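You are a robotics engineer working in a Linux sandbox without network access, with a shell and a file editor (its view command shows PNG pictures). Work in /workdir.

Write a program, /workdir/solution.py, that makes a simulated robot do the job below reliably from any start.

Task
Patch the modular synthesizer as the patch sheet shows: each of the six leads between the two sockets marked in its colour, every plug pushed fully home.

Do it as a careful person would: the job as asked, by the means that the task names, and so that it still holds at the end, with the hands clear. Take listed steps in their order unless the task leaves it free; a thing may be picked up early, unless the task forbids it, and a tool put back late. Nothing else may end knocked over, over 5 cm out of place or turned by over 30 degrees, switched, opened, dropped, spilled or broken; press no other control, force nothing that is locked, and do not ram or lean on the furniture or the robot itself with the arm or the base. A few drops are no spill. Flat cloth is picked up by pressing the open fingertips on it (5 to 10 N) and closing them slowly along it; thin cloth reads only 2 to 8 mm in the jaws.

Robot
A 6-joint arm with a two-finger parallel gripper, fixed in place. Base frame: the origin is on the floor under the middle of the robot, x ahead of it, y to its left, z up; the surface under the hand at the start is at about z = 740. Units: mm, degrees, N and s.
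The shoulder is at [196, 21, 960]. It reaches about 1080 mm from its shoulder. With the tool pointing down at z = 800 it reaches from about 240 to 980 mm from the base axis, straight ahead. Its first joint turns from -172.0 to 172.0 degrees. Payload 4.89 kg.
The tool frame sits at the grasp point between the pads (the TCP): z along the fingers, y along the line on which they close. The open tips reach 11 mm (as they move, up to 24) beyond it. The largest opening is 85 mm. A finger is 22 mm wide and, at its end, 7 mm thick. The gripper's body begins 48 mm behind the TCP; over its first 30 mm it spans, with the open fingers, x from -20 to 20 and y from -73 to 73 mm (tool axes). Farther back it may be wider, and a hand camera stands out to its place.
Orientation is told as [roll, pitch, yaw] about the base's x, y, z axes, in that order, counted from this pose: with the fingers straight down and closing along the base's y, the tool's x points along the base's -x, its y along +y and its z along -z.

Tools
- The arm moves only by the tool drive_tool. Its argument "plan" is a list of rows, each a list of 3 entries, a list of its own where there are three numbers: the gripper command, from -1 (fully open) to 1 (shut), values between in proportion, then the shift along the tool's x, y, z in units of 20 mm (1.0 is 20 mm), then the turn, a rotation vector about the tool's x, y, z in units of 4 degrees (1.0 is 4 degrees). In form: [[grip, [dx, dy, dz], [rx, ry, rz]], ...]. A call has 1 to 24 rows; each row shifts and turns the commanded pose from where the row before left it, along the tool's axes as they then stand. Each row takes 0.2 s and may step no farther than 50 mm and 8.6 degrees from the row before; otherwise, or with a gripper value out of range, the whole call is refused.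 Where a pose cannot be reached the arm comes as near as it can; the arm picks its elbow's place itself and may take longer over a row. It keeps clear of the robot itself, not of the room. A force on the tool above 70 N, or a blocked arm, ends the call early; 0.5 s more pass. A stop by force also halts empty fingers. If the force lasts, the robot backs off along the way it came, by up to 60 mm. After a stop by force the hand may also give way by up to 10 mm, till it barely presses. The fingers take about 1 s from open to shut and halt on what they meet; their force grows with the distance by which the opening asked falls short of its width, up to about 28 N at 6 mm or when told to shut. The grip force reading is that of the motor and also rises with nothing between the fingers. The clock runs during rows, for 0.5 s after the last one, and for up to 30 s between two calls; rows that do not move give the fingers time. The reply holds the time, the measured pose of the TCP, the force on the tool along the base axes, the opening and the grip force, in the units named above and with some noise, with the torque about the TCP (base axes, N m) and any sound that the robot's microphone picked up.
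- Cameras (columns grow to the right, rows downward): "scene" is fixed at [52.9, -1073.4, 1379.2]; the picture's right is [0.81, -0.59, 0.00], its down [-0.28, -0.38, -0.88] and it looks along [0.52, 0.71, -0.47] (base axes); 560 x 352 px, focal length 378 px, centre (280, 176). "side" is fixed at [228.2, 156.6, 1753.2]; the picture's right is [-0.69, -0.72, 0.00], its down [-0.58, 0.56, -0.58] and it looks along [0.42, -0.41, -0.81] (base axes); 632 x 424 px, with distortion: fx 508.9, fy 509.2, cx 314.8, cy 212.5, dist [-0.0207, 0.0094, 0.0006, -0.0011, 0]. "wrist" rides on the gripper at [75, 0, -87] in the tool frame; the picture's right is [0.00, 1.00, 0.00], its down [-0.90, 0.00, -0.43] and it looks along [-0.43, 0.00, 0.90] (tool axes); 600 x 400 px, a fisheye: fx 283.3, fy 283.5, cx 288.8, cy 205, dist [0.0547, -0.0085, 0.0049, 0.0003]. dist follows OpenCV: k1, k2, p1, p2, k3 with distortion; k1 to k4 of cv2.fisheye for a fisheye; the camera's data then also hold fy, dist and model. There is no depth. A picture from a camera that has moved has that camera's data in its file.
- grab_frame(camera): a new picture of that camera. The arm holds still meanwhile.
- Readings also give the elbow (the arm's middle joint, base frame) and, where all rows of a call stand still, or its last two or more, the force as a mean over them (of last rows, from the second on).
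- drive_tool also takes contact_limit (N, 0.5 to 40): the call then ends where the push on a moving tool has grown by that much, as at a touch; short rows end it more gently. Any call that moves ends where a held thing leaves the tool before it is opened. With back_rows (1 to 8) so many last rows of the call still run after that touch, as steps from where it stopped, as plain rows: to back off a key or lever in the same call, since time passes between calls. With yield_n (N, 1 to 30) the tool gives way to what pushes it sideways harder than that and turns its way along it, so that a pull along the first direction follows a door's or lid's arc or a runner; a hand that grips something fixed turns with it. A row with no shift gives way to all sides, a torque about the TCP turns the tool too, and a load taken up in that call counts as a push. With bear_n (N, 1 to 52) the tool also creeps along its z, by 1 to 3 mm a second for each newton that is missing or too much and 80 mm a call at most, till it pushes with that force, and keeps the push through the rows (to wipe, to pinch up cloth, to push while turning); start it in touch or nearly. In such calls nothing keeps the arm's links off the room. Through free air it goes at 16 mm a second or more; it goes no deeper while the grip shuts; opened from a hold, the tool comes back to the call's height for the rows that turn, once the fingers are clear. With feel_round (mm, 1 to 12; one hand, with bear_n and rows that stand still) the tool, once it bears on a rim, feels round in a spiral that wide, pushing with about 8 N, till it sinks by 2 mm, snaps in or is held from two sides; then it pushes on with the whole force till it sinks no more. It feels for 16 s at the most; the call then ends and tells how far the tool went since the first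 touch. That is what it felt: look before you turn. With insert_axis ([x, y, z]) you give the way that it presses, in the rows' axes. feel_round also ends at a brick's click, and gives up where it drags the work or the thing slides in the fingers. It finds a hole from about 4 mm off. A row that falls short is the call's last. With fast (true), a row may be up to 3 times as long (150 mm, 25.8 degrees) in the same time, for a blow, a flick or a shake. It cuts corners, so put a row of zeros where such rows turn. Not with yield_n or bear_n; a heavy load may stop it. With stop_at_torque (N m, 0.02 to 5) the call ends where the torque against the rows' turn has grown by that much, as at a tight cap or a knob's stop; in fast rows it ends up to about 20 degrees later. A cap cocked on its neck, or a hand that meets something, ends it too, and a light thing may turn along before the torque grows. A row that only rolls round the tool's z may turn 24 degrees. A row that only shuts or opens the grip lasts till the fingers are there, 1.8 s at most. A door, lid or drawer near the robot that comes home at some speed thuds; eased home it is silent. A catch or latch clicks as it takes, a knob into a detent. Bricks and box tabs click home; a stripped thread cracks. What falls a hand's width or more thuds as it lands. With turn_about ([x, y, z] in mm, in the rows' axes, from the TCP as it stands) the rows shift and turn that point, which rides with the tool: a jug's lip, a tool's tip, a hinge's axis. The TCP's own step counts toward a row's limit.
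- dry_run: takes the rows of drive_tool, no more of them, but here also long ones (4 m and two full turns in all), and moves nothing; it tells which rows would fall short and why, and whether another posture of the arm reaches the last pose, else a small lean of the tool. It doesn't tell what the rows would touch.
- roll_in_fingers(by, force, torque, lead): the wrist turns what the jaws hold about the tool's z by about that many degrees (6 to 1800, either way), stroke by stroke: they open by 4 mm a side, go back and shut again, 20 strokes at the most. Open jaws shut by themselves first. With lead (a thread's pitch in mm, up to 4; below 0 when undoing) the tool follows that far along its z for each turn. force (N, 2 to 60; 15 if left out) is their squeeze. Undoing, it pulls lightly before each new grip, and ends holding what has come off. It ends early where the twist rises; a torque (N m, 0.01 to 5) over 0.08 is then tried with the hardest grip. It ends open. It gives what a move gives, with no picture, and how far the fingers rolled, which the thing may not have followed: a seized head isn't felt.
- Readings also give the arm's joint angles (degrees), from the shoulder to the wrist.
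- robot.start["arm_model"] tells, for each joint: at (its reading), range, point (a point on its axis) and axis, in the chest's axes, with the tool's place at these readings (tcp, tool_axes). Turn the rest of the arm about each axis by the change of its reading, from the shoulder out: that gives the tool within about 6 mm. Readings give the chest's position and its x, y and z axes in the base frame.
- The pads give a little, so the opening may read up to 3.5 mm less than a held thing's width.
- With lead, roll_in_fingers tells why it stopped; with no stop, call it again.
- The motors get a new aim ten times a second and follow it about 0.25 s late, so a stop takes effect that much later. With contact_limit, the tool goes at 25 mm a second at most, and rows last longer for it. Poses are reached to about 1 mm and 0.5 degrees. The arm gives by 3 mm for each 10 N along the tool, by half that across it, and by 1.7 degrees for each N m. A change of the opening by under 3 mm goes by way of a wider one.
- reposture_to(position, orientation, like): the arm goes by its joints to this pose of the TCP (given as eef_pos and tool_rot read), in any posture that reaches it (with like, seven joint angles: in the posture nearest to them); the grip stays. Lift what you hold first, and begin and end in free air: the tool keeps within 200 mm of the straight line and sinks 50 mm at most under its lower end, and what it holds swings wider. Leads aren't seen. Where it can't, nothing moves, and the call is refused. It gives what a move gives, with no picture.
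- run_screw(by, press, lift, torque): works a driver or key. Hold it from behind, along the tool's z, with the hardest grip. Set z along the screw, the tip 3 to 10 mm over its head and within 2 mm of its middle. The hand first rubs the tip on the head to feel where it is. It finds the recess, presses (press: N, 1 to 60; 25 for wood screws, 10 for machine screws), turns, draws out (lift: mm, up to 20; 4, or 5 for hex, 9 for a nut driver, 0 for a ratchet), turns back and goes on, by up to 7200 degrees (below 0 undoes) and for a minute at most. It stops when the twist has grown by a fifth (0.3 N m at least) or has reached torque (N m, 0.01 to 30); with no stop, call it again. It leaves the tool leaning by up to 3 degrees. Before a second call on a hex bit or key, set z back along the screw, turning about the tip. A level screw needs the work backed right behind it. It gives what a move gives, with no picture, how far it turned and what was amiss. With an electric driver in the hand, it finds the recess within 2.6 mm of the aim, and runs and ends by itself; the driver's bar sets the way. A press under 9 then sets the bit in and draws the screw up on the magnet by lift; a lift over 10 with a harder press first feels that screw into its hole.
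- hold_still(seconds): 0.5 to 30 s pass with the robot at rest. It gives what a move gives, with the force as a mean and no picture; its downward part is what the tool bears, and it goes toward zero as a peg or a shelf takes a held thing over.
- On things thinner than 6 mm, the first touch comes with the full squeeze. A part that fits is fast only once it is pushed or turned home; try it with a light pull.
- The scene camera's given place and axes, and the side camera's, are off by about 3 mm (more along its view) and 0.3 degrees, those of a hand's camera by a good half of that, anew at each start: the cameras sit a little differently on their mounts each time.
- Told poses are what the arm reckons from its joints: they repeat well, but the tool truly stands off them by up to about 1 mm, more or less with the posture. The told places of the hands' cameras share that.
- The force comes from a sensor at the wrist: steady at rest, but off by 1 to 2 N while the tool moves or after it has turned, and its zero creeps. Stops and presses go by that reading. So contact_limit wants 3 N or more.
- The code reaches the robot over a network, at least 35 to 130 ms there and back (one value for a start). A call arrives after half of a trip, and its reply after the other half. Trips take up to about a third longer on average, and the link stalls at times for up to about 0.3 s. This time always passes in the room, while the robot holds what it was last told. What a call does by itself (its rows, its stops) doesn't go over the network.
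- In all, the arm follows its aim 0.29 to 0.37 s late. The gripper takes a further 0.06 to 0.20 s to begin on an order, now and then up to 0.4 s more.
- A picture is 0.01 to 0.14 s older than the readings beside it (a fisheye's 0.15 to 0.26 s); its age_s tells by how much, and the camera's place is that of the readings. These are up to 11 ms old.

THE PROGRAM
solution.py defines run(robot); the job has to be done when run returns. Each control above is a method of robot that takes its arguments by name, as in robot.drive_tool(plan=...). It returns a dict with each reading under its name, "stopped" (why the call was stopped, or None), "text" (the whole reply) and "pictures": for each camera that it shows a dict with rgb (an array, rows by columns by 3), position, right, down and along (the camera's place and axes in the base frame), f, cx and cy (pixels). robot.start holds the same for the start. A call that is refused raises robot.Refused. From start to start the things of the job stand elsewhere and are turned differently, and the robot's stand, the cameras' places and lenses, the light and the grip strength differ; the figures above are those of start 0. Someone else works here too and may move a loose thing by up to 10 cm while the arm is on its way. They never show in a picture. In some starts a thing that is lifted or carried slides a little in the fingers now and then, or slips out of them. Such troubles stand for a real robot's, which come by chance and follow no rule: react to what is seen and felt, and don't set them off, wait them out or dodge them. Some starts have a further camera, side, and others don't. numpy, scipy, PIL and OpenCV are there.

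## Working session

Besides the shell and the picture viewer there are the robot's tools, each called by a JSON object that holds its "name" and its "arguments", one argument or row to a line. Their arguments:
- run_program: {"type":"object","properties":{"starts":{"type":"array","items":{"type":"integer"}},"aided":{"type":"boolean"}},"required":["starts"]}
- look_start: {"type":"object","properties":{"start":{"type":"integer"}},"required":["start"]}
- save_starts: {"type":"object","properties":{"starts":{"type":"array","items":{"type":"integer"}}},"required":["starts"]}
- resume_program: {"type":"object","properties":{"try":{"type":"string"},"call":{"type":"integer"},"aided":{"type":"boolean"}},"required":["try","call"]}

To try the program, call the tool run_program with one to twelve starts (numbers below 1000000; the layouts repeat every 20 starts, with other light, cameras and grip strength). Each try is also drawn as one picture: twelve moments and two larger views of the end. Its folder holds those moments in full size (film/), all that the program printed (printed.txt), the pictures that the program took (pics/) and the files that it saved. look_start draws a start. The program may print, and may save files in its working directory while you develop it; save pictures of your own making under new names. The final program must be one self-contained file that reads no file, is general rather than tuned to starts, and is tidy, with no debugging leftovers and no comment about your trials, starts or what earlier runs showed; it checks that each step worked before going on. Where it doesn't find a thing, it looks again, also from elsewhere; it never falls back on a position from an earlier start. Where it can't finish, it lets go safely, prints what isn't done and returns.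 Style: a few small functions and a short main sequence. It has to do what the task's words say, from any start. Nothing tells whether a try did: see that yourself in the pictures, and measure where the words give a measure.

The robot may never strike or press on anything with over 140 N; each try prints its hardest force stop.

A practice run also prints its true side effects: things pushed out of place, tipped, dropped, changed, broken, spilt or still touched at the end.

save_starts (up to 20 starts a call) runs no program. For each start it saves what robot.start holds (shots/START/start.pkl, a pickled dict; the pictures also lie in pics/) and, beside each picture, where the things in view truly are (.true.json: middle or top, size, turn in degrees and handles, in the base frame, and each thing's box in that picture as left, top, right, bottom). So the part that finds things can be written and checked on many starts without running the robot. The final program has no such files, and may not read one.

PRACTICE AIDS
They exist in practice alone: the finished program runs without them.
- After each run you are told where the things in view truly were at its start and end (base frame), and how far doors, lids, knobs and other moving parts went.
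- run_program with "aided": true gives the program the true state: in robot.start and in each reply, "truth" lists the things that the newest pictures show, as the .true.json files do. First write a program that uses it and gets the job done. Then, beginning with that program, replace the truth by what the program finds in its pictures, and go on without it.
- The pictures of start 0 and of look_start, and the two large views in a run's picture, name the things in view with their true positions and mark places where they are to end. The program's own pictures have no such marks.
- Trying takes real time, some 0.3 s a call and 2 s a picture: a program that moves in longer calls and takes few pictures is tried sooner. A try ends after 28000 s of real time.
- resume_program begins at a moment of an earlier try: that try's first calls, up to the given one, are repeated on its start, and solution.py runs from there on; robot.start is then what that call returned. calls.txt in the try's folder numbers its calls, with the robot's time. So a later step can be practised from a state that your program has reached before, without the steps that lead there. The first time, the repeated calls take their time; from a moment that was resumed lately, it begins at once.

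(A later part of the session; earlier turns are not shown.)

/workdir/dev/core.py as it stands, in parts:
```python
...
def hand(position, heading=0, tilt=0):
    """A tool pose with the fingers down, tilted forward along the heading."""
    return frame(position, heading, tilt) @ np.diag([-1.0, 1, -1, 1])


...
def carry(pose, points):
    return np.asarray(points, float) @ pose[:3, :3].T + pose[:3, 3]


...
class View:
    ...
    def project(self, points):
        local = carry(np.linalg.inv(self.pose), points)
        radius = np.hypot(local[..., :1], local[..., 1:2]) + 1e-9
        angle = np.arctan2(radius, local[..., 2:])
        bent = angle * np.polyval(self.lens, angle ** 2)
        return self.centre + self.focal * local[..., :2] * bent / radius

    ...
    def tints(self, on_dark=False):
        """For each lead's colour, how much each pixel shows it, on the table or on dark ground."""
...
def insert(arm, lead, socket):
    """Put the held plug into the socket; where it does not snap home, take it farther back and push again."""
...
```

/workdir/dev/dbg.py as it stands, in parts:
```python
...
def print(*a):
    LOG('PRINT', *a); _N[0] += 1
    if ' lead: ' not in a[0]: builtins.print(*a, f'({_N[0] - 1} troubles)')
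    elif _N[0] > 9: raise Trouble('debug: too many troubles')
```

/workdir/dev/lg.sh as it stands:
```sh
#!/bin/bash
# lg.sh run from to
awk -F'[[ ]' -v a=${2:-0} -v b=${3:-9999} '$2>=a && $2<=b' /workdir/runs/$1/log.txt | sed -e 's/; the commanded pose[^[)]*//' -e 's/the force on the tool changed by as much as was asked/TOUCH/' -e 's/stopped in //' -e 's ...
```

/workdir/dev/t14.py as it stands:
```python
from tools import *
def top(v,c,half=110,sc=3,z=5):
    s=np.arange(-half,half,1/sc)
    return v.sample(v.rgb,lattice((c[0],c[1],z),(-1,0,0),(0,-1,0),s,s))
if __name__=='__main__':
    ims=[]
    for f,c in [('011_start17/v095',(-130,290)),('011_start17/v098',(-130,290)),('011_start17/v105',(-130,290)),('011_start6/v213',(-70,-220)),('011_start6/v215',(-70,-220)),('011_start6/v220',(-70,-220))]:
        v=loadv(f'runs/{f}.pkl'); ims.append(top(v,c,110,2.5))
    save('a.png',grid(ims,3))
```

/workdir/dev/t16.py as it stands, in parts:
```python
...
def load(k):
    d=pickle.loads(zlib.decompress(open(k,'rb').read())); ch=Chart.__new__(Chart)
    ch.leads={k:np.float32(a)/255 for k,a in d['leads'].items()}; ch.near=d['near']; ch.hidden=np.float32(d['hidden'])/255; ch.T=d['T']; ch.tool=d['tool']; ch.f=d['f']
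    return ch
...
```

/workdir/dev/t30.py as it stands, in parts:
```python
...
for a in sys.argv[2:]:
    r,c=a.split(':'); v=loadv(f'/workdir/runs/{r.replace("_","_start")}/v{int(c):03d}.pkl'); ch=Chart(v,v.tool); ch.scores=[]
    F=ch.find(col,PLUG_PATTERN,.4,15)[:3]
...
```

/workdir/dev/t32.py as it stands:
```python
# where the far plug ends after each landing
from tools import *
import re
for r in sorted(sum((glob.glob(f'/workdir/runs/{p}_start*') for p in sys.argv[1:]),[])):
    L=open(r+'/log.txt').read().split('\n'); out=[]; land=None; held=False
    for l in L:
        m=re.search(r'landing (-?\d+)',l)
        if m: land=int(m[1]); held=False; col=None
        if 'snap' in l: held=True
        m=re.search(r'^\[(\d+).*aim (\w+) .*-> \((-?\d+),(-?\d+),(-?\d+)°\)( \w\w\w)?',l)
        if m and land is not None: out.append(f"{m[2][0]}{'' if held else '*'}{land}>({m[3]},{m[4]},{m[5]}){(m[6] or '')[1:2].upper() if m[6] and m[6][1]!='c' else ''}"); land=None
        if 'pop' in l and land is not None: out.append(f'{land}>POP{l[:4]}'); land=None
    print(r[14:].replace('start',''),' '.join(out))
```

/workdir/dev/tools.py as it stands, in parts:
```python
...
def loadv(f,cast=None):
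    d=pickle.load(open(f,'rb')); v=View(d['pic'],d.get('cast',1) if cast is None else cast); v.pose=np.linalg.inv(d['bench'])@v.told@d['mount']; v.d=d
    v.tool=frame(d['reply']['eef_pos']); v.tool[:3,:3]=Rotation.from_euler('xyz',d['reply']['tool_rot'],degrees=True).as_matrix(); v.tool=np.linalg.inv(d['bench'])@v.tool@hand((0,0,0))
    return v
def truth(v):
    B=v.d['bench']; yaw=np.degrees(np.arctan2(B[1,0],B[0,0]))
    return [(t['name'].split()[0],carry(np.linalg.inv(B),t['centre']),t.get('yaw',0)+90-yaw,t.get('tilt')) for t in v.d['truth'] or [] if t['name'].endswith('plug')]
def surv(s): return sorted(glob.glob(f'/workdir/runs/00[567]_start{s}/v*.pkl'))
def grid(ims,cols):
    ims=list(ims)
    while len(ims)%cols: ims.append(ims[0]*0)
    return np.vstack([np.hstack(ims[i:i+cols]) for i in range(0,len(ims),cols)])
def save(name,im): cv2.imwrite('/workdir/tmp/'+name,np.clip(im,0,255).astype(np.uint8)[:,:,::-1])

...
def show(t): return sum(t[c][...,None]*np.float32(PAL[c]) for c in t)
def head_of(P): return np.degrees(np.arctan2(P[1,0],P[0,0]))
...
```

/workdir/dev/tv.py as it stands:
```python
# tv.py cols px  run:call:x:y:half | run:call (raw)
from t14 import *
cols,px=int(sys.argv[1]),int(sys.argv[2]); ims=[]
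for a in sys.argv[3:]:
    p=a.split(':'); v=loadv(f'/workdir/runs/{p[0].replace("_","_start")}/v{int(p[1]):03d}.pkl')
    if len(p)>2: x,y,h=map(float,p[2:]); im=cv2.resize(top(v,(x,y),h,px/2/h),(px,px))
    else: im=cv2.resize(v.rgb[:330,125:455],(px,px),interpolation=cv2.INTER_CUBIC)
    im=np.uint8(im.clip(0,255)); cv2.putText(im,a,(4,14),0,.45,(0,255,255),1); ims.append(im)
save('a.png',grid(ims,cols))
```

```bash
cd /workdir; dev/lg.sh 016_start34; cat runs/016_start34/calls.txt; python3 dev/t32.py 016 | head -1 | cut -c1-600; dev/lg.sh 016_start20 | grep -v -e ' shift ' -e ' push '| grep -A42 -m1 'aim orange' | cut -c1-130
```

```text
[10] PRINT Not done: the synthesizer's panel was not found. Leads left to patch: all
[10] END [507.0,558.0,51.0,91.0,30.0,70.0,426.0,466.0,-49.0,-12.0] cpu 4
1 2.2 s drive_tool
2 2.3 s grab_frame
3 3.6 s drive_tool
4 3.7 s grab_frame
5 5.2 s drive_tool
6 5.3 s grab_frame
7 6.8 s drive_tool
8 6.9 s grab_frame
9 8.3 s drive_tool
10 8.4 s grab_frame
016_20 b100>(-178,221,106) o*-120>(-223,-111,-112) o100>(-188,176,92) y*100>(-286,76,44)C y*-120>(-264,-50,-76)C y*100>(-186,112,52)C y*-130>(-249,-184,-24) y*70>(-216,-26,48)C y*-110>(-230,42,84)C y*100>(-212,-128,4)C y*-100>(-216,16,0)C y*70>(-246,-62,36)C w*-140>(40,316,-8) -120>POP[460 w90>(-146,88,64) w-130>(-277,-235,-104) w100>(-192,170,98) -140>POP[595 -120>POP[627 90>POP[660 -140>POP[692 100>POP[724 g*-120>(12,-220,0) g100>(-192,202,92) r100>(-205,291,104) y*-100>(-144,106,-64)C y*70>(-182,90,16)C y*100>(-304,2,-64)C y*-100>(-201,84,34) y*70>(-192,54,32)C y*-140>(-208,158,20)C w*-100>
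[71] aim orange from (-120,-270,320)  -> (-212,-366,-112) CABLE c29
[73] aim orange from (-212,-367,161)  -> (-213,-371,-104) CABLE c31
[76] took 3.7 0.3 2.9
[78] landing -120
[98] aim orange from (-121,-270,319) (-228,-124,-112)0.86 (-260,-122,-104)0.78 -> (-223,-111,-112) c2
[100] aim orange from (-223,-112,162) (-232,-130,-116)0.96 (-262,-124,-108)0.81 -> (-226,-118,-116) c1
[103] took 12.7 0.4 3.0
[105] landing 100
[118] held orange tip [-0.0,0.9,1.0] pitch 1.4 contrast 0.43 open 12.7 
[128] aim orange from (-119,270,320) (-188,190,92)0.89 -> (-188,176,92) c2
[130] aim orange from (-187,176,161) (-188,194,92)1.00 -> (-188,180,92) c2
[133] took 12.7 0.5 3.8
[142] held orange tip [-0.0,1.2,0.8] pitch 2.0 contrast 0.47 open 12.7 
[152] aim yellow from (-120,-269,321)  -> None
[154] aim yellow from (-159,0,320)  -> None
[156] aim yellow from (-119,270,320) (68,296,-168)0.73 -> (125,306,8) CABLE c29
[158] aim yellow from (125,306,160)  -> (133,306,4) CABLE c27
[161] took 3.7 0.4 3.5
[163] landing 100
[180] aim yellow from (-121,270,321)  -> (-286,76,44) CABLE c27
[182] aim yellow from (-286,76,159)  -> (-288,74,44) CABLE c29
[184]     [] row 6: TOUCH[0.4,0.7,1.2] [-287.0,73.0,25.0]
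[185] took 4.0 0.6 0.7
[187] landing -120
[206] aim yellow from (-122,-270,320)  -> (-264,-50,-76) CABLE c27
[208] aim yellow from (-263,-50,159)  -> (-270,-30,-72) CABLE c27
[211] took 3.7 0.2 2.3
[213] landing 100
[233] aim yellow from (-121,270,320)  -> (-186,112,52) CABLE c28
[235] aim yellow from (-185,112,160)  -> (-180,116,56) CABLE c30
[237]     [] row 6: TOUCH[-0.7,0.0,0.4] [-180.0,116.0,24.0]
[238] took 3.7 0.3 -0.1
[240] landing -130
[259] aim yellow from (-120,-270,319) (-236,-190,-24)0.76 -> (-249,-184,-24) c2
[261] aim yellow from (-249,-185,161)  -> (-276,-174,-20) CABLE c40
[263] aim yellow from (-275,-174,159)  -> (-296,-166,-20) CABLE c30
[265]     [] row 6: TOUCH[-0.1,0.4,0.5] [-297.0,-166.0,24.0]
[266] took 3.1 0.4 -0.4
[268] landing 70
[287] aim yellow from (-121,270,320)  -> (-216,-26,48) CABLE c27
[289] aim yellow from (-215,-26,158)  -> (-220,-36,56) CABLE c28
[291]     [] row 6: TOUCH[0.2,-0.7,0.9] [-220.0,-36.0,24.0]
[292] took 3.7 0.5 0.3
```

View /workdir/runs/016_start34/film.png

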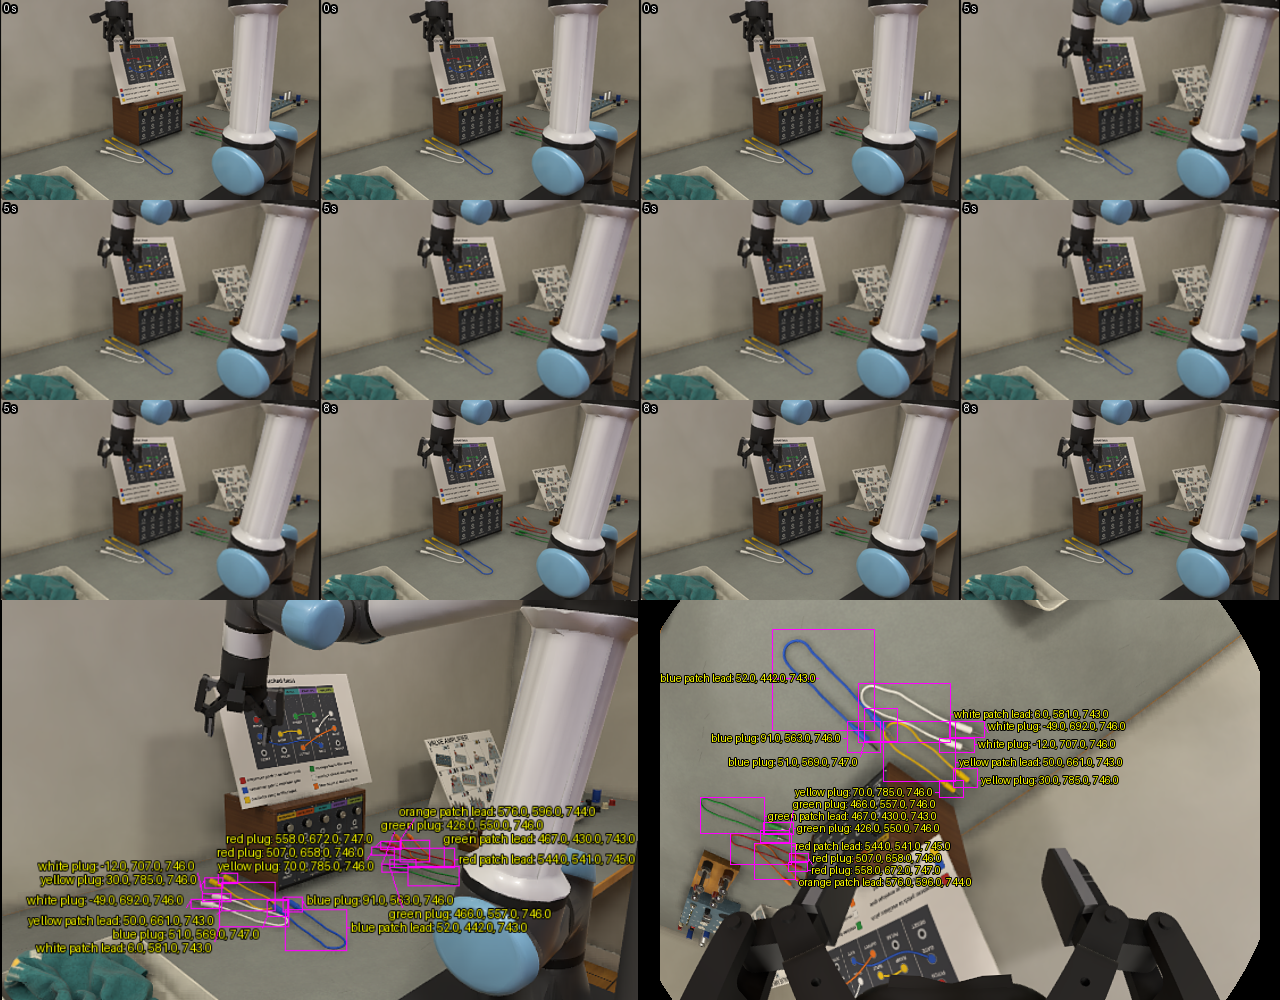

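```bash
cd /workdir; cat > dev/t34.py <<'E'
from tools import *
for f in sorted(glob.glob('/workdir/runs/016_start34/v*.pkl')):
    r=pickle.load(open(f,'rb'))['reply']; print(r['eef_pos'],r['tool_rot'],r['joint angles'],r['stopped'],[l for l in r['text'].split('\n') if l.split(':')[0] not in r])
for s in range(20):
    r=pickle.load(open(f'/workdir/shots/{s}/start.pkl','rb')); B=loadv(surv(s)[-1]).d['bench']; print(s,r['eef_pos'],r['tool_rot'],r['joint angles'],B[:2,3].round(),round(head_of(B)),carry(np.linalg.inv(B),r['eef_pos']).round())
for f in surv(14)[:3]:
    r=pickle.load(open(f,'rb'))['reply']; print(f,r['eef_pos'],r['tool_rot'],r['joint angles'])
E
python3 dev/t34.py
```

```text
[-85.3, 491.8, 1142.4] [10.5, -20.4, 45.6] [95.3, -8.9, 0.0, 106.4, 118.8, 98.3, 46.3] None []
[-85.3, 491.8, 1142.4] [10.5, -20.4, 45.5] [95.3, -8.9, 0.0, 106.3, 118.8, 98.3, 46.4] None []
[-85.2, 491.8, 1142.4] [10.5, -20.4, 45.5] [95.3, -8.9, 0.0, 106.3, 118.8, 98.3, 46.4] None []
[-85.3, 491.8, 1142.4] [10.5, -20.4, 45.5] [95.3, -8.9, 0.0, 106.3, 118.8, 98.3, 46.4] None []
[-85.2, 491.8, 1142.4] [10.5, -20.4, 45.5] [95.3, -8.9, 0.0, 106.3, 118.8, 98.3, 46.4] None []
0 [255.1, -396.7, 1129.5] [0.0, 0.0, 0.0] [-81.5, -9.6, 0.0, 100.7, 91.1, 90.0, -81.4] [ 626. -316.] 4 [-376.  -57.  390.]
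1 [557.9, -51.2, 1217.3] [0.1, 0.1, -0.1] [-21.5, -0.3, 0.0, 79.3, 78.9, 90.0, -21.4] [ 793. -112.] 3 [-232.   73.  478.]
2 [516.3, 178.7, 1185.9] [0.0, -0.1, 0.0] [5.5, -2.5, 0.0, 86.1, 83.7, 90.0, 5.5] [635. -57.] 1 [-114.  238.  445.]
3 [535.8, 172.2, 1211.7] [0.0, 0.0, 0.0] [4.5, 0.2, 0.0, 79.7, 79.9, 90.0, 4.5] [650. -60.] -2 [-121.  228.  472.]
4 [472.3, -303.1, 1158.6] [-0.1, 0.0, 0.1] [-51.5, 0.2, 0.0, 87.5, 87.8, 90.1, -51.6] [ 677. -214.] -1 [-204.  -92.  420.]
5 [470.1, -304.9, 1185.2] [0.0, 0.0, 0.1] [-51.8, 0.5, 0.0, 83.3, 83.8, 90.0, -51.9] [ 652. -313.] 3 [-181.   18.  444.]
6 [573.2, -7.2, 1134.6] [0.0, 0.0, 0.1] [-16.0, 0.5, 0.0, 90.7, 91.2, 90.0, -16.0] [875. -13.] 0 [-301.    6.  394.]
7 [333.7, -450.1, 1176.8] [0.0, -0.1, 0.0] [-73.5, 2.5, 0.0, 82.4, 85.0, 89.9, -73.4] [ 732. -207.] 1 [-403. -235.  437.]
8 [519.1, -213.4, 1189.4] [-0.1, 0.0, 0.1] [-40.3, -0.2, 0.0, 83.4, 83.2, 90.0, -40.3] [ 767. -213.] -1 [-248.   -5.  450.]
9 [554.6, -81.4, 1125.3] [0.1, 0.0, 0.1] [-24.9, -1.2, 0.0, 93.8, 92.6, 89.9, -25.0] [ 627. -309.] 0 [-73. 227. 385.]
10 [461.5, -109.3, 1226.7] [-0.1, 0.0, 0.0] [-34.0, -11.8, 0.0, 88.1, 76.4, 90.1, -34.0] [ 672. -207.] -2 [-214.   91.  487.]
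11 [538.1, 199.7, 1196.7] [0.0, 0.0, 0.0] [7.7, 1.6, 0.0, 80.4, 82.1, 90.0, 7.6] [ 723. -216.] 2 [-173.  420.  457.]
12 [569.6, 27.2, 1159.0] [0.0, -0.1, 0.1] [-12.2, 0.1, 0.0, 87.6, 87.8, 90.0, -12.2] [ 755. -102.] -4 [-193.  118.  418.]
13 [342.5, -408.3, 1145.8] [0.0, 0.0, 0.0] [-71.0, -1.9, 0.0, 91.5, 89.6, 90.0, -71.0] [ 492. -572.] -46 [-221.    7.  406.]
14 [449.8, 411.0, 1146.6] [0.0, 0.0, 0.0] [32.9, 7.9, 0.0, 81.0, 88.9, 90.0, 32.9] [253. 637.] 90 [-224. -199.  407.]
15 [510.8, -35.8, 1194.3] [0.0, 0.0, 0.1] [-21.8, -7.6, 0.0, 89.5, 81.9, 90.0, -21.9] [ 666. -214.] 1 [-151.  182.  454.]
16 [329.0, -436.9, 1167.0] [0.0, 0.0, 0.0] [-73.5, 0.5, 0.0, 86.0, 86.5, 90.0, -73.6] [ 647. -306.] -1 [-315. -137.  427.]
17 [473.6, -19.3, 1232.8] [0.0, 0.0, 0.0] [-21.6, -11.9, 0.0, 87.3, 75.4, 90.0, -21.6] [ 756. -116.] 0 [-282.   97.  493.]
18 [485.7, -280.4, 1181.7] [-0.1, -0.1, 0.0] [-48.6, 0.2, 0.0, 84.2, 84.5, 90.0, -48.6] [ 424. -589.] -44 [-170.  265.  441.]
19 [459.5, -300.3, 1193.2] [0.0, 0.0, 0.0] [-52.5, -1.0, 0.0, 83.6, 82.6, 90.0, -52.5] [ 551. -631.] -47 [-304.  159.  453.]
/workdir/runs/005_start14/v002.pkl [368.5, 337.4, 1080.1] [-0.1, -41.9, 42.5] [23.5, -24.0, 0.0, 136.9, 153.3, 77.5, -14.3]
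/workdir/runs/005_start14/v004.pkl [250.4, 544.8, 999.1] [0.0, -8.2, 89.2] [55.4, 9.2, 0.0, 103.7, 119.7, 85.5, -33.5]
/workdir/runs/005_start14/v006.pkl [332.8, 555.1, 890.1] [-0.1, -35.0, 114.4] [38.1, 21.4, 0.0, 115.0, 145.9, 56.1, -73.4]
```

{"name": "save_starts", "arguments": {
  "starts": [34]
}}

```text
shots/34: start.pkl, pics/000_scene.true.json, pics/000_wrist.true.json, pics/000_side.true.json
```

```bash
cd /workdir; python3 - <<'E'
import pickle
print(pickle.load(open('shots/34/start.pkl','rb'))['text'][:600])
for c in (2,4): print(pickle.load(open(f'runs/016_start34/v00{c}.pkl','rb'))['reply']['text'])
E
```

```text
t: 0.0
eef_pos: [-85.2, 491.5, 1201.8]
tool_rot: [0.1, -0.1, 0.0]
wrist_force: [0.0, 0.0, 0.0]
wrist_torque: [0.0, 0.0, 0.0]
opening: 85.2
finger_force: 0.1
joint angles: [91.4, 1.0, 0.0, 80.4, 81.4, 90.1, 91.3]
elbow: [53.1, 6.9, 1385.0]
chest position: [-0.0, 0.1, 960.0]
chest axes: [[1.0, -0.0004, 0.0], [0.0004, 1.0, 0.0], [0.0, 0.0, 1.0]]
t: 2.2
eef_pos: [-85.3, 491.8, 1142.4]
tool_rot: [10.5, -20.4, 45.6]
wrist_force: [-1.5, -0.1, 0.4]
wrist_torque: [-0.03, -0.19, -0.13]
opening: 85.2
finger_force: 0.1
joint angles: [95.3, -8.9, 0.0, 106.4, 118.8, 98.3, 46.3]
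elbow: [58.9, -66.1, 1379.9]
out of reach, approached as far as the arm can: row 8 (row 8: the arm would meet the robot's body; short by 9.0 mm and 8.0 degrees)
joints allow a turn about the tool's z of: [120.0, -220.0]
chest position: [-0.0, 0.1, 960.0]
chest axes: [[1.0, 0.0, 0.0], [0.0, 1.0, 0.0], [0.0, 0.0, 1.0]]
t: 3.6
eef_pos: [-85.3, 491.8, 1142.4]
tool_rot: [10.5, -20.4, 45.5]
wrist_force: [-1.3, -0.5, 0.3]
wrist_torque: [0.03, -0.15, -0.11]
opening: 85.2
finger_force: 0.0
joint angles: [95.3, -8.9, 0.0, 106.3, 118.8, 98.3, 46.4]
elbow: [58.9, -66.1, 1379.9]
out of reach, approached as far as the arm can: row 1 (row 1: the arm would meet the robot's body; short by 23.0 mm and 8.0 degrees)
joints allow a turn about the tool's z of: [120.0, -220.0]
chest position: [-0.0, 0.1, 960.0]
chest axes: [[1.0, 0.0, 0.0], [0.0, 1.0, 0.0], [0.0, 0.0, 1.0]]
```

```bash
cd /workdir; cat > dev/t35.py <<'E'
from tools import *
from collections import Counter
K=Counter()
for f in sorted(glob.glob('/workdir/runs/01[1-6]_start*/v*.pkl')):
    d=pickle.load(open(f,'rb')); r=d['reply']; K.update(r.keys())
    for k in r:
        if k.startswith('out of') and 'start34' not in f:
            v=loadv(f); print(f[14:-4],v.tool[:3,3].round(),round(head_of(v.tool@hand((0,0,0)))),r['joint angles'],r[k][:110])
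print(K)
E
python3 dev/t35.py | tail -30; python3 dev/tv.py 3 400 016_20:156:60:290:170 016_20:180:-220:100:170 016_20:206:-220:-100:170 016_20:233:-220:100:170 016_20:259:-220:-100:170 016_20:261
```

```text
012_start17/v842 [-166. -318.  203.] 125 [-49.4, 51.9, 0.0, 41.4, 59.6, 93.5, -175.5] row 1 (row 1: joint 6 at its end (1 is at the shoulder); short by 4.0 mm and 7.0 degrees)
012_start17/v844 [-166. -318.  202.] 125 [-49.2, 51.9, 0.0, 41.5, 59.8, 94.1, -175.5] row 1 (row 1: joint 6 at its end (1 is at the shoulder); short by 10.0 mm and 7.0 degrees)
012_start17/v846 [-166. -318.  202.] 125 [-49.2, 51.9, 0.0, 41.5, 59.8, 94.1, -175.5] row 1 (row 1: joint 6 at its end (1 is at the shoulder); short by 10.0 mm and 7.0 degrees)
012_start17/v855 [-169. -296.  202.] 126 [-48.8, 48.3, 0.0, 48.1, 63.0, 92.1, -175.5] row 1 (row 1: joint 6 at its end (1 is at the shoulder); short by 8.0 mm and 7.0 degrees)
012_start17/v857 [-168. -296.  201.] 126 [-48.6, 48.5, 0.0, 47.9, 63.0, 92.7, -175.4] row 1 (row 1: joint 6 at its end (1 is at the shoulder); short by 12.0 mm and 7.0 degrees)
012_start17/v859 [-168. -296.  200.] 126 [-48.4, 48.6, 0.0, 48.0, 63.2, 93.1, -175.4] row 1 (row 1: joint 6 at its end (1 is at the shoulder); short by 12.0 mm and 7.0 degrees)
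015_start22/v004 [ 311.  380. 1080.] 50 [32.8, -24.2, 0.0, 137.1, 153.3, 78.4, -13.3] row 4 (row 4: the arm would meet the robot's body; short by 8.0 mm and 1.0 degrees)
016_start23/v004 [ 310.  376. 1080.] 50 [32.3, -24.9, 0.0, 137.6, 153.4, 78.0, -13.6] row 3 (row 3: the arm would meet the robot's body; short by 8.0 mm and 1.0 degrees)
Counter({'stopped': 2729, 'text': 2729, 't': 2729, 'eef_pos': 2729, 'tool_rot': 2729, 'wrist_force': 2729, 'wrist_torque': 2729, 'opening': 2729, 'finger_force': 2729, 'joint angles': 2729, 'elbow': 2729, "joints allow a turn about the tool's z of": 2729, 'chest position': 2729, 'chest axes': 2729, 'mean force': 2716, 'hardest press of base, trunk or arm so far': 66, 'stops so far': 66, 'out of reach, approached as far as the arm can': 13})
```

View /workdir/tmp/a.png

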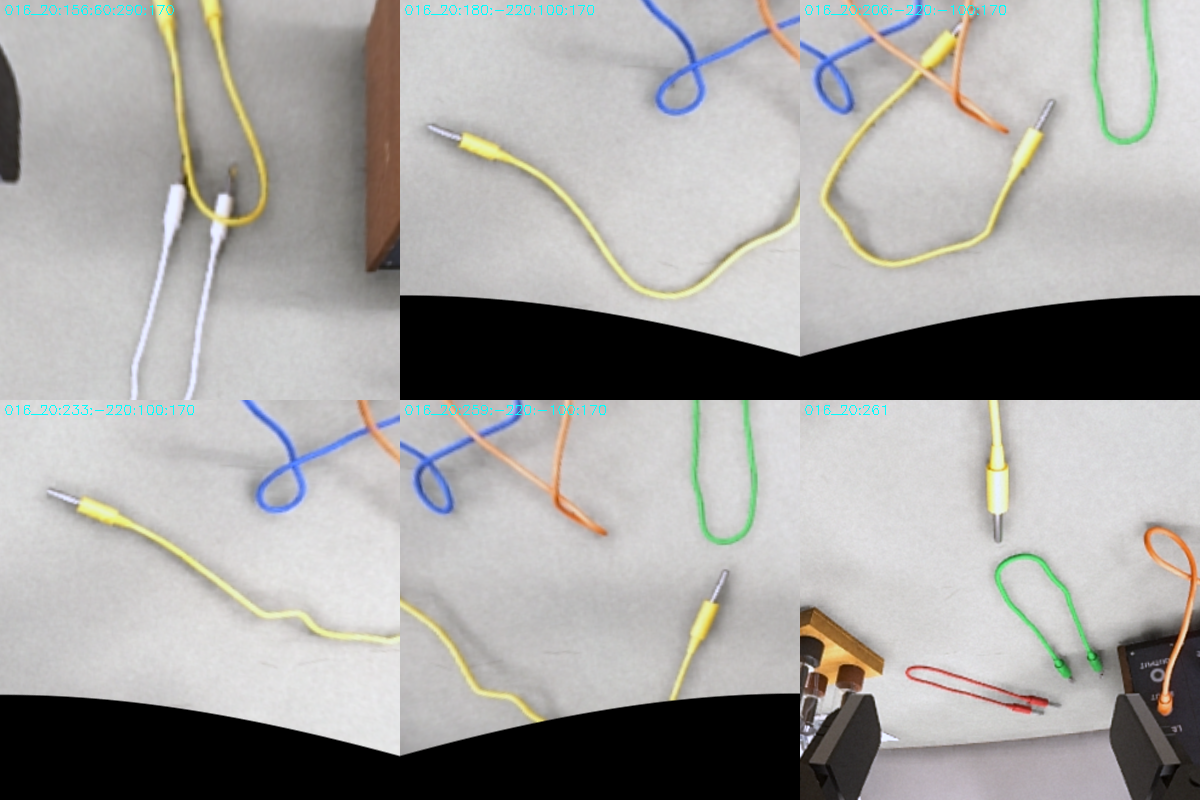

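```bash
cd /workdir; dev/lg.sh 016_start20 385 760 | grep -v -e ' shift ' -e ' push ' -e '  -> None' -e TOUCH | cut -c1-120 | head -60; cat > dev/t36.py <<'E'
# t36.py colour run:call ... zoom on true plugs lying on the table: picture and tints
from tools import *
ims=[]; col=sys.argv[1]
for a in sys.argv[2:]:
    r,c=a.split(':'); v=loadv(f'/workdir/runs/{r.replace("_","_start")}/v{int(c):03d}.pkl')
    P=[v.project(t[1]) for t in truth(v) if t[0]==col and t[1][2]<15]
    if not P: continue
    p=min(P,key=lambda p:np.linalg.norm(p-(300,130))); x,y=int(np.clip(p[0],45,555)),int(np.clip(p[1],45,355))
    z=lambda im: cv2.resize(im[y-45:y+45,x-45:x+45],(200,200),interpolation=cv2.INTER_NEAREST)
    ims.append(np.vstack([z(v.rgb),z(show(v.tints()))])); print(a,v.d['cast'].round(2),np.median(v.d['pic']['rgb'][y-45:y+45,x-45:x+45],(0,1)),v.d['pic']['rgb'][int(p[1]),int(p[0])])
save('a.png',grid(ims,6))
E
python3 dev/t36.py yellow 016_20:180 016_20:206 016_20:233 016_20:259 016_20:261 015_24:158
```

```text
[396] aim yellow from (-121,-270,320)  -> (-246,-62,36) CABLE c28
[398] aim yellow from (-246,-62,160)  -> (-226,-56,26) CABLE c32
[401] took 3.1 0.4 2.8
[403] landing -140
[420] aim white from (-120,270,320) (54,314,-8)0.74 (48,272,-12)0.73 -> (40,316,-8) c5
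[422] aim white from (41,316,160) (56,312,-8)0.75 (48,272,-8)0.74 -> (43,309,12) c31
[425] took 12.7 0.3 0.3
[427] landing -120
[437] held white tip [-0.0,1.3,0.4] pitch -0.4 contrast 0.35 open 12.7 [3.1,-1.5,-0.9]
[460]     ['heard: pop'] None [0.4,0.2,-0.4] [-72.0,-112.0,141.0]
[461] landing 90
[470] held white tip [-0.0,1.2,1.3] pitch 0.7 contrast 0.36 open 12.7 [-0.2,-1.5,-0.1]
[480] aim white from (-121,270,321) (-140,100,84)0.87 -> (-146,88,64) c17
[482] aim white from (-147,87,161) (-140,104,84)0.71 -> None
[495]     ['heard: pop'] None [0.1,-0.6,0.0] [-74.0,-55.0,105.0]
[496] landing -130
[504] held white tip [-0.0,1.3,2.0] pitch 2.0 contrast 0.41 open 12.7 [-0.3,-1.2,0.5]
[516] aim white from (-159,-0,321) (-280,-248,-124)0.90 -> (-277,-235,-104) c17
[529]     ['heard: pop'] None [0.1,-0.1,-0.5] [-74.0,-112.0,144.0]
[530] landing 100
[538] held white tip [-0.0,0.9,0.1] pitch 2.6 contrast 0.42 open 12.7 [-0.2,-1.8,0.9]
[548] aim white from (-119,270,320) (-194,184,88)0.76 -> (-192,170,98) c31
[552] aim white from (-159,-1,321) (-194,188,88)0.72 -> None
[563]     ['heard: pop'] None [0.5,-0.3,0.3] [-74.0,-57.0,103.0]
[564] landing -140
[572] held white tip [-0.0,1.0,0.9] pitch 0.2 contrast 0.38 open 12.7 [-0.7,-1.2,0.2]
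[595]     ['heard: pop'] None [-0.7,-0.7,0.2] [-74.0,-112.0,143.0]
[596] landing -120
[604] held white tip [-0.2,1.1,4.8] pitch 5.8 contrast 0.41 open 12.7 [-0.2,-1.5,-0.4]
[627]     ['heard: pop'] None [0.5,-0.1,0.2] [-76.0,-112.0,143.0]
[628] landing 90
[637] held white tip [-0.0,1.1,1.8] pitch 2.0 contrast 0.38 open 12.7 [2.1,-1.5,-0.6]
[649] aim white from (-159,-1,320) (-178,202,84)0.72 -> None
[660]     ['heard: pop'] None [0.0,0.5,0.1] [-73.0,-56.0,104.0]
[661] landing -140
[669] held white tip [-0.0,1.3,0.0] pitch 1.0 contrast 0.42 open 12.7 [-1.6,-1.9,0.5]
[692]     ['heard: pop'] None [0.6,0.2,0.2] [-74.0,-112.0,142.0]
[693] landing 100
[701] held white tip [-0.0,0.9,0.5] pitch -0.1 contrast 0.36 open 12.7 [0.3,-1.7,0.1]
[724]     ['heard: pop'] None [0.2,-0.1,-0.2] [-75.0,-56.0,105.0]
[725] landing -120
[733] held white tip [-0.9,1.4,9.7] pitch 11.4 contrast 0.41 open 12.7 [0.7,-1.7,-0.0]
[733] PRINT white lead: the plug sits badly in the fingers
[744] aim green from (-120,-269,320) (26,-178,4)0.96 (26,-220,0)0.96 -> (12,-220,0) c2
[746] aim green from (12,-270,161) (28,-178,4)1.00 (28,-220,0)0.99 -> (14,-220,0) c2
[749] took 12.7 0.5 2.3
[751] landing 100
016_20:180 [1.08 1.05 0.87] [214. 205. 169.] [255 255 159]
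016_20:206 [1.08 1.05 0.87] [223. 212. 174.] [255 251 131]
016_20:233 [1.08 1.05 0.87] [226. 217. 179.] [255 255 178]
016_20:259 [1.08 1.05 0.87] [210. 200. 164.] [255 235  89]
016_20:261 [1.08 1.05 0.87] [234. 224. 186.] [255 255 193]
015_24:158 [1.05 1.04 0.91] [185. 184. 160.] [238 234 163]
```

View /workdir/tmp/a.png

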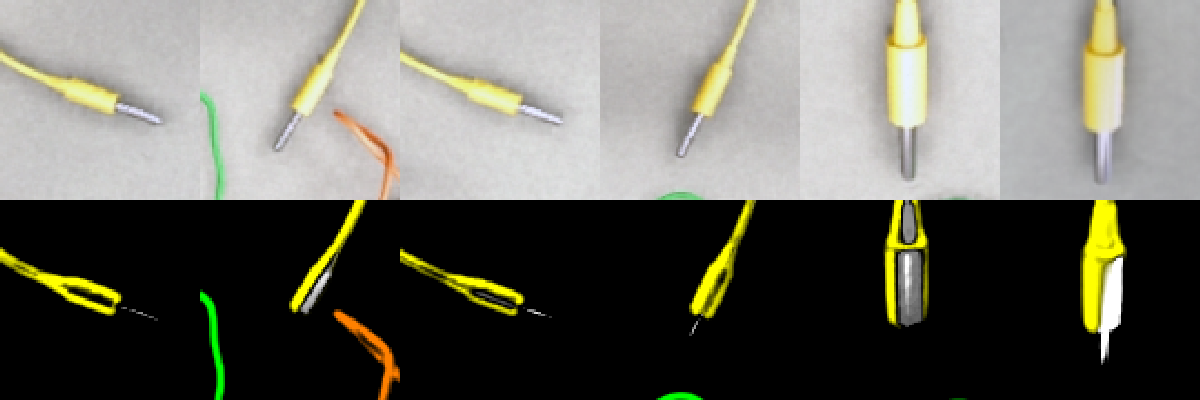

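{"name": "save_starts", "arguments": {
  "starts": [200,201,202,203,204,205,206,207,208,209,210,211,212,213,214,215,216,217,218,219]
}}

```text
shots/200: start.pkl, pics/000_scene.true.json, pics/000_wrist.true.json, pics/000_side.true.json
shots/201: start.pkl, pics/000_scene.true.json, pics/000_wrist.true.json, pics/000_side.true.json
shots/202: start.pkl, pics/000_scene.true.json, pics/000_wrist.true.json, pics/000_side.true.json
shots/203: start.pkl, pics/000_scene.true.json, pics/000_wrist.true.json, pics/000_side.true.json
shots/204: start.pkl, pics/000_scene.true.json, pics/000_wrist.true.json, pics/000_side.true.json
shots/205: start.pkl, pics/000_scene.true.json, pics/000_wrist.true.json, pics/000_side.true.json
shots/206: start.pkl, pics/000_scene.true.json, pics/000_wrist.true.json, pics/000_side.true.json
shots/207: start.pkl, pics/000_scene.true.json, pics/000_wrist.true.json, pics/000_side.true.json
shots/208: start.pkl, pics/000_scene.true.json, pics/000_wrist.true.json, pics/000_side.true.json
shots/209: start.pkl, pics/000_scene.true.json, pics/000_wrist.true.json, pics/000_side.true.json
shots/210: start.pkl, pics/000_scene.true.json, pics/000_wrist.true.json, pics/000_side.true.json
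shots/211: start.pkl, pics/000_scene.true.json, pics/000_wrist.true.json, pics/000_side.true.json
shots/212: start.pkl, pics/000_scene.true.json, pics/000_wrist.true.json, pics/000_side.true.json
shots/213: start.pkl, pics/000_scene.true.json, pics/000_wrist.true.json, pics/000_side.true.json
shots/214: start.pkl, pics/000_scene.true.json, pics/000_wrist.true.json, pics/000_side.true.json
shots/215: start.pkl, pics/000_scene.true.json, pics/000_wrist.true.json, pics/000_side.true.json
shots/216: start.pkl, pics/000_scene.true.json, pics/000_wrist.true.json, pics/000_side.true.json
shots/217: start.pkl, pics/000_scene.true.json, pics/000_wrist.true.json, pics/000_side.true.json
shots/218: start.pkl, pics/000_scene.true.json, pics/000_wrist.true.json, pics/000_side.true.json
shots/219: start.pkl, pics/000_scene.true.json, pics/000_wrist.true.json, pics/000_side.true.json
```

{"name": "save_starts", "arguments": {
  "starts": [220,221,222,223,224,225,226,227,228,229,230,231,232,233,234,235,236,237,238,239]
}}

```text
shots/220: start.pkl, pics/000_scene.true.json, pics/000_wrist.true.json, pics/000_side.true.json
shots/221: start.pkl, pics/000_scene.true.json, pics/000_wrist.true.json, pics/000_side.true.json
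shots/222: start.pkl, pics/000_scene.true.json, pics/000_wrist.true.json, pics/000_side.true.json
shots/223: start.pkl, pics/000_scene.true.json, pics/000_wrist.true.json, pics/000_side.true.json
shots/224: start.pkl, pics/000_scene.true.json, pics/000_wrist.true.json, pics/000_side.true.json
shots/225: start.pkl, pics/000_scene.true.json, pics/000_wrist.true.json, pics/000_side.true.json
shots/226: start.pkl, pics/000_scene.true.json, pics/000_wrist.true.json, pics/000_side.true.json
shots/227: start.pkl, pics/000_scene.true.json, pics/000_wrist.true.json, pics/000_side.true.json
shots/228: start.pkl, pics/000_scene.true.json, pics/000_wrist.true.json, pics/000_side.true.json
shots/229: start.pkl, pics/000_scene.true.json, pics/000_wrist.true.json, pics/000_side.true.json
shots/230: start.pkl, pics/000_scene.true.json, pics/000_wrist.true.json, pics/000_side.true.json
shots/231: start.pkl, pics/000_scene.true.json, pics/000_wrist.true.json, pics/000_side.true.json
shots/232: start.pkl, pics/000_scene.true.json, pics/000_wrist.true.json, pics/000_side.true.json
shots/233: start.pkl, pics/000_scene.true.json, pics/000_wrist.true.json, pics/000_side.true.json
shots/234: start.pkl, pics/000_scene.true.json, pics/000_wrist.true.json, pics/000_side.true.json
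shots/235: start.pkl, pics/000_scene.true.json, pics/000_wrist.true.json, pics/000_side.true.json
shots/236: start.pkl, pics/000_scene.true.json, pics/000_wrist.true.json, pics/000_side.true.json
shots/237: start.pkl, pics/000_scene.true.json, pics/000_wrist.true.json, pics/000_side.true.json
shots/238: start.pkl, pics/000_scene.true.json, pics/000_wrist.true.json, pics/000_side.true.json
shots/239: start.pkl, pics/000_scene.true.json, pics/000_wrist.true.json, pics/000_side.true.json
```

{"name": "save_starts", "arguments": {
  "starts": [240,241,242,243,244,245,246,247,248,249,250,251,252,253,254,255,256,257,258,20]
}}

```text
shots/240: start.pkl, pics/000_scene.true.json, pics/000_wrist.true.json, pics/000_side.true.json
shots/241: start.pkl, pics/000_scene.true.json, pics/000_wrist.true.json, pics/000_side.true.json
shots/242: start.pkl, pics/000_scene.true.json, pics/000_wrist.true.json, pics/000_side.true.json
shots/243: start.pkl, pics/000_scene.true.json, pics/000_wrist.true.json, pics/000_side.true.json
shots/244: start.pkl, pics/000_scene.true.json, pics/000_wrist.true.json, pics/000_side.true.json
shots/245: start.pkl, pics/000_scene.true.json, pics/000_wrist.true.json, pics/000_side.true.json
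shots/246: start.pkl, pics/000_scene.true.json, pics/000_wrist.true.json, pics/000_side.true.json
shots/247: start.pkl, pics/000_scene.true.json, pics/000_wrist.true.json, pics/000_side.true.json
shots/248: start.pkl, pics/000_scene.true.json, pics/000_wrist.true.json, pics/000_side.true.json
shots/249: start.pkl, pics/000_scene.true.json, pics/000_wrist.true.json, pics/000_side.true.json
shots/250: start.pkl, pics/000_scene.true.json, pics/000_wrist.true.json, pics/000_side.true.json
shots/251: start.pkl, pics/000_scene.true.json, pics/000_wrist.true.json, pics/000_side.true.json
shots/252: start.pkl, pics/000_scene.true.json, pics/000_wrist.true.json, pics/000_side.true.json
shots/253: start.pkl, pics/000_scene.true.json, pics/000_wrist.true.json, pics/000_side.true.json
shots/254: start.pkl, pics/000_scene.true.json, pics/000_wrist.true.json, pics/000_side.true.json
shots/255: start.pkl, pics/000_scene.true.json, pics/000_wrist.true.json, pics/000_side.true.json
shots/256: start.pkl, pics/000_scene.true.json, pics/000_wrist.true.json, pics/000_side.true.json
shots/257: start.pkl, pics/000_scene.true.json, pics/000_wrist.true.json, pics/000_side.true.json
shots/258: start.pkl, pics/000_scene.true.json, pics/000_wrist.true.json, pics/000_side.true.json
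shots/20: start.pkl, pics/000_scene.true.json, pics/000_wrist.true.json, pics/000_side.true.json
```

```bash
cd /workdir; cat > dev/t37.py <<'E'
from tools import *
import os
R=[]
for s in sorted(int(d) for d in os.listdir('/workdir/shots') if d.isdigit()):
    r=pickle.load(open(f'/workdir/shots/{s}/start.pkl','rb')); im=r['pictures']['wrist']['rgb']
    c=im[60:240,150:450].reshape(-1,3); m=np.median(c,0); g=im.mean(2)[60:240,150:450]; noise=np.median(abs(g-cv2.GaussianBlur(g,(0,0),2)))
    R.append((m.max(),s,m,np.percentile(im,99.9),noise,im,r['eef_pos']))
R.sort(key=lambda r:r[:2])
print(' '.join(f'{s}:{m[0]:.0f},{m[1]:.0f},{m[2]:.0f}/{top:.0f}/{n:.1f}' for _,s,m,top,n,im,_ in R))
print([(r[1],round(np.degrees(np.arctan2(r[6][1],r[6][0]))),round(np.hypot(*r[6][:2]))) for r in R if r[1]%20 in (14,13,18,19)])
sel=R[:6]+R[-6:]; ims=[]
for r in sel:
    im=cv2.resize(r[5],(300,200),interpolation=cv2.INTER_AREA); cv2.putText(im,str(r[1]),(130,190),0,.5,(0,255,255),1); ims.append(im)
save('a.png',grid(ims,4))
E
python3 dev/t37.py
```

```text
212:104,104,95/184/1.1 222:112,108,96/219/1.4 2:109,113,108/191/0.8 244:117,115,104/205/1.5 4:117,123,119/231/1.0 9:112,123,122/219/1.4 213:124,121,97/202/1.1 3:120,125,112/247/1.4 247:116,125,119/197/1.1 251:125,120,100/224/2.1 224:134,130,117/202/1.6 207:134,135,127/222/1.3 0:136,128,115/203/1.5 233:134,136,126/224/1.8 5:135,137,125/219/1.0 236:125,137,136/231/1.4 216:136,138,125/219/0.9 220:136,138,125/230/1.2 221:139,134,118/200/1.4 230:128,138,140/242/1.7 205:138,141,127/210/1.4 250:139,141,136/245/1.1 253:138,141,122/246/0.8 14:143,143,127/212/1.2 235:143,139,130/215/0.7 204:142,145,132/221/0.9 217:145,145,128/227/0.9 223:140,145,139/232/1.8 258:143,145,131/248/0.9 245:140,146,135/214/0.9 16:147,147,133/207/1.1 210:134,147,144/250/1.2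 232:148,145,140/248/0.8 249:145,151,142/241/2.2 201:152,148,131/226/0.9 243:152,152,143/229/1.1 11:146,153,148/254/1.9 13:155,154,142/237/1.0 237:154,155,142/243/2.0 208:148,156,142/230/1.0 231:157,151,132/252/2.4 234:154,157,148/228/1.6 252:157,157,137/233/1.4 255:156,157,151/255/1.6 219:159,153,136/238/1.2 238:155,159,145/234/1.8 241:154,159,146/230/0.8 246:160,158,147/243/0.8 254:161,162,147/244/1.0 10:163,161,145/244/0.9 218:155,163,153/244/1.0 1:163,164,156/235/1.3 229:164,147,130/243/1.9 239:165,160,147/231/2.1 202:164,166,155/255/1.0 18:162,167,148/236/1.8 209:163,167,153/255/1.7 225:166,167,149/255/0.7 242:167,164,146/255/1.6 6:169,167,149/255/1.0 200:164,172,162/255/1.3 214:170,173,167/255/1.4 34:174,165,146/255/1.8 215:175,173,163/255/1.0 228:171,175,160/228/1.0 8:165,176,170/255/0.7 17:177,175,153/255/0.8 240:181,173,153/255/1.1 248:181,180,164/255/1.1 7:184,182,173/254/1.1 256:183,185,176/244/0.7 257:175,185,185/255/1.7 12:186,186,171/255/1.1 227:181,187,175/253/0.7 15:190,185,165/255/1.3 19:196,199,175/255/1.9 206:199,186,161/255/0.9 211:213,207,184/255/1.0 226:229,231,211/255/1.1 20:233,223,186/255/1.3 203:254,254,254/255/0.8
[(213, -4, 561), (233, -20, 539), (253, -77, 500), (14, 42, 609), (258, -73, 462), (13, -50, 533), (234, 64, 454), (219, -82, 457), (238, -71, 447), (254, 58, 474), (218, -40, 444), (239, -10, 561), (18, -30, 561), (214, 41, 494), (34, 100, 499), (19, -33, 549)]
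```

View /workdir/tmp/a.png

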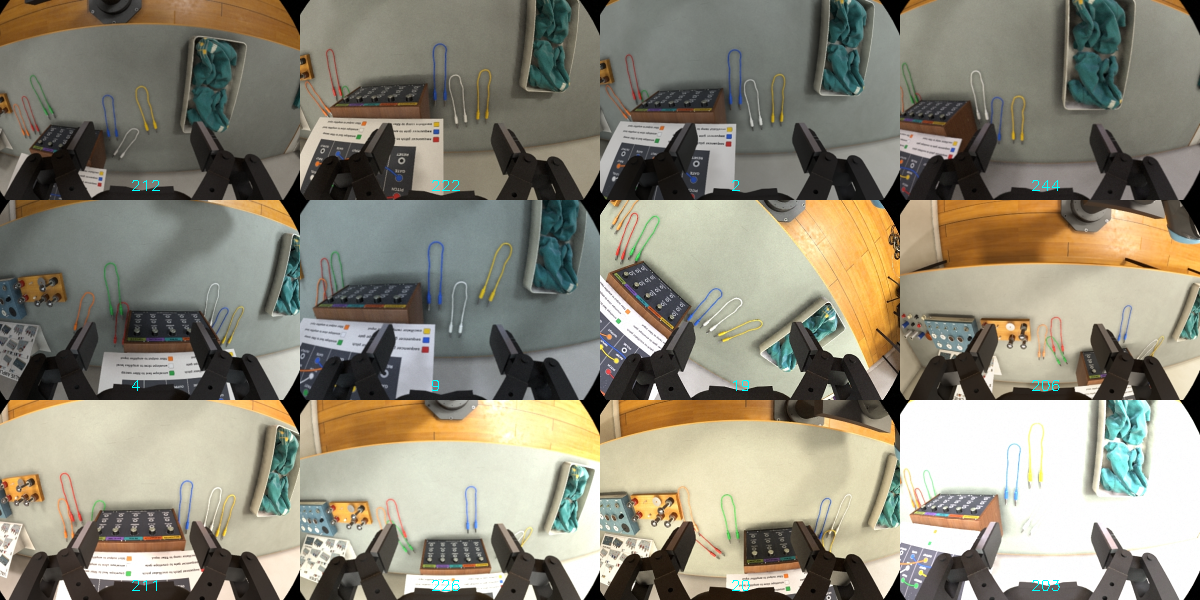

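```bash
cd /workdir; python3 - <<'E'
import sys; sys.path.insert(0,'dev')
from tools import *
P=pickle.load(open('shots/203/start.pkl','rb'))['pictures']
w=P['wrist']['rgb']; z=cv2.resize(w[110:290,90:360],(600,400),interpolation=cv2.INTER_CUBIC)
save('a.png',grid([w,z,cv2.resize(P['scene']['rgb'],(600,400)),cv2.resize(P['side']['rgb'],(600,400))],2))
import os
for s in (203,20,226,211,206,212,222,2):
    P=pickle.load(open(f'shots/{s}/start.pkl','rb'))['pictures']; print(s,{k:np.median(p['rgb']) for k,p in P.items()})
print([s for s in os.listdir('shots') if s.isdigit() and 'side' not in pickle.load(open(f'shots/{s}/start.pkl','rb'))['pictures']])
E
```

```text
203 {'scene': np.float64(121.0), 'wrist': np.float64(254.0), 'side': np.float64(128.0)}
20 {'scene': np.float64(146.0), 'wrist': np.float64(177.0), 'side': np.float64(169.0)}
226 {'scene': np.float64(167.0), 'wrist': np.float64(194.0), 'side': np.float64(170.0)}
211 {'scene': np.float64(126.0), 'wrist': np.float64(184.0), 'side': np.float64(156.0)}
206 {'scene': np.float64(135.0), 'wrist': np.float64(151.0), 'side': np.float64(148.0)}
212 {'scene': np.float64(114.0), 'wrist': np.float64(96.0), 'side': np.float64(117.0)}
222 {'scene': np.float64(107.0), 'wrist': np.float64(107.0), 'side': np.float64(110.0)}
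2 {'scene': np.float64(106.0), 'wrist': np.float64(113.0), 'side': np.float64(107.0)}
[]
```

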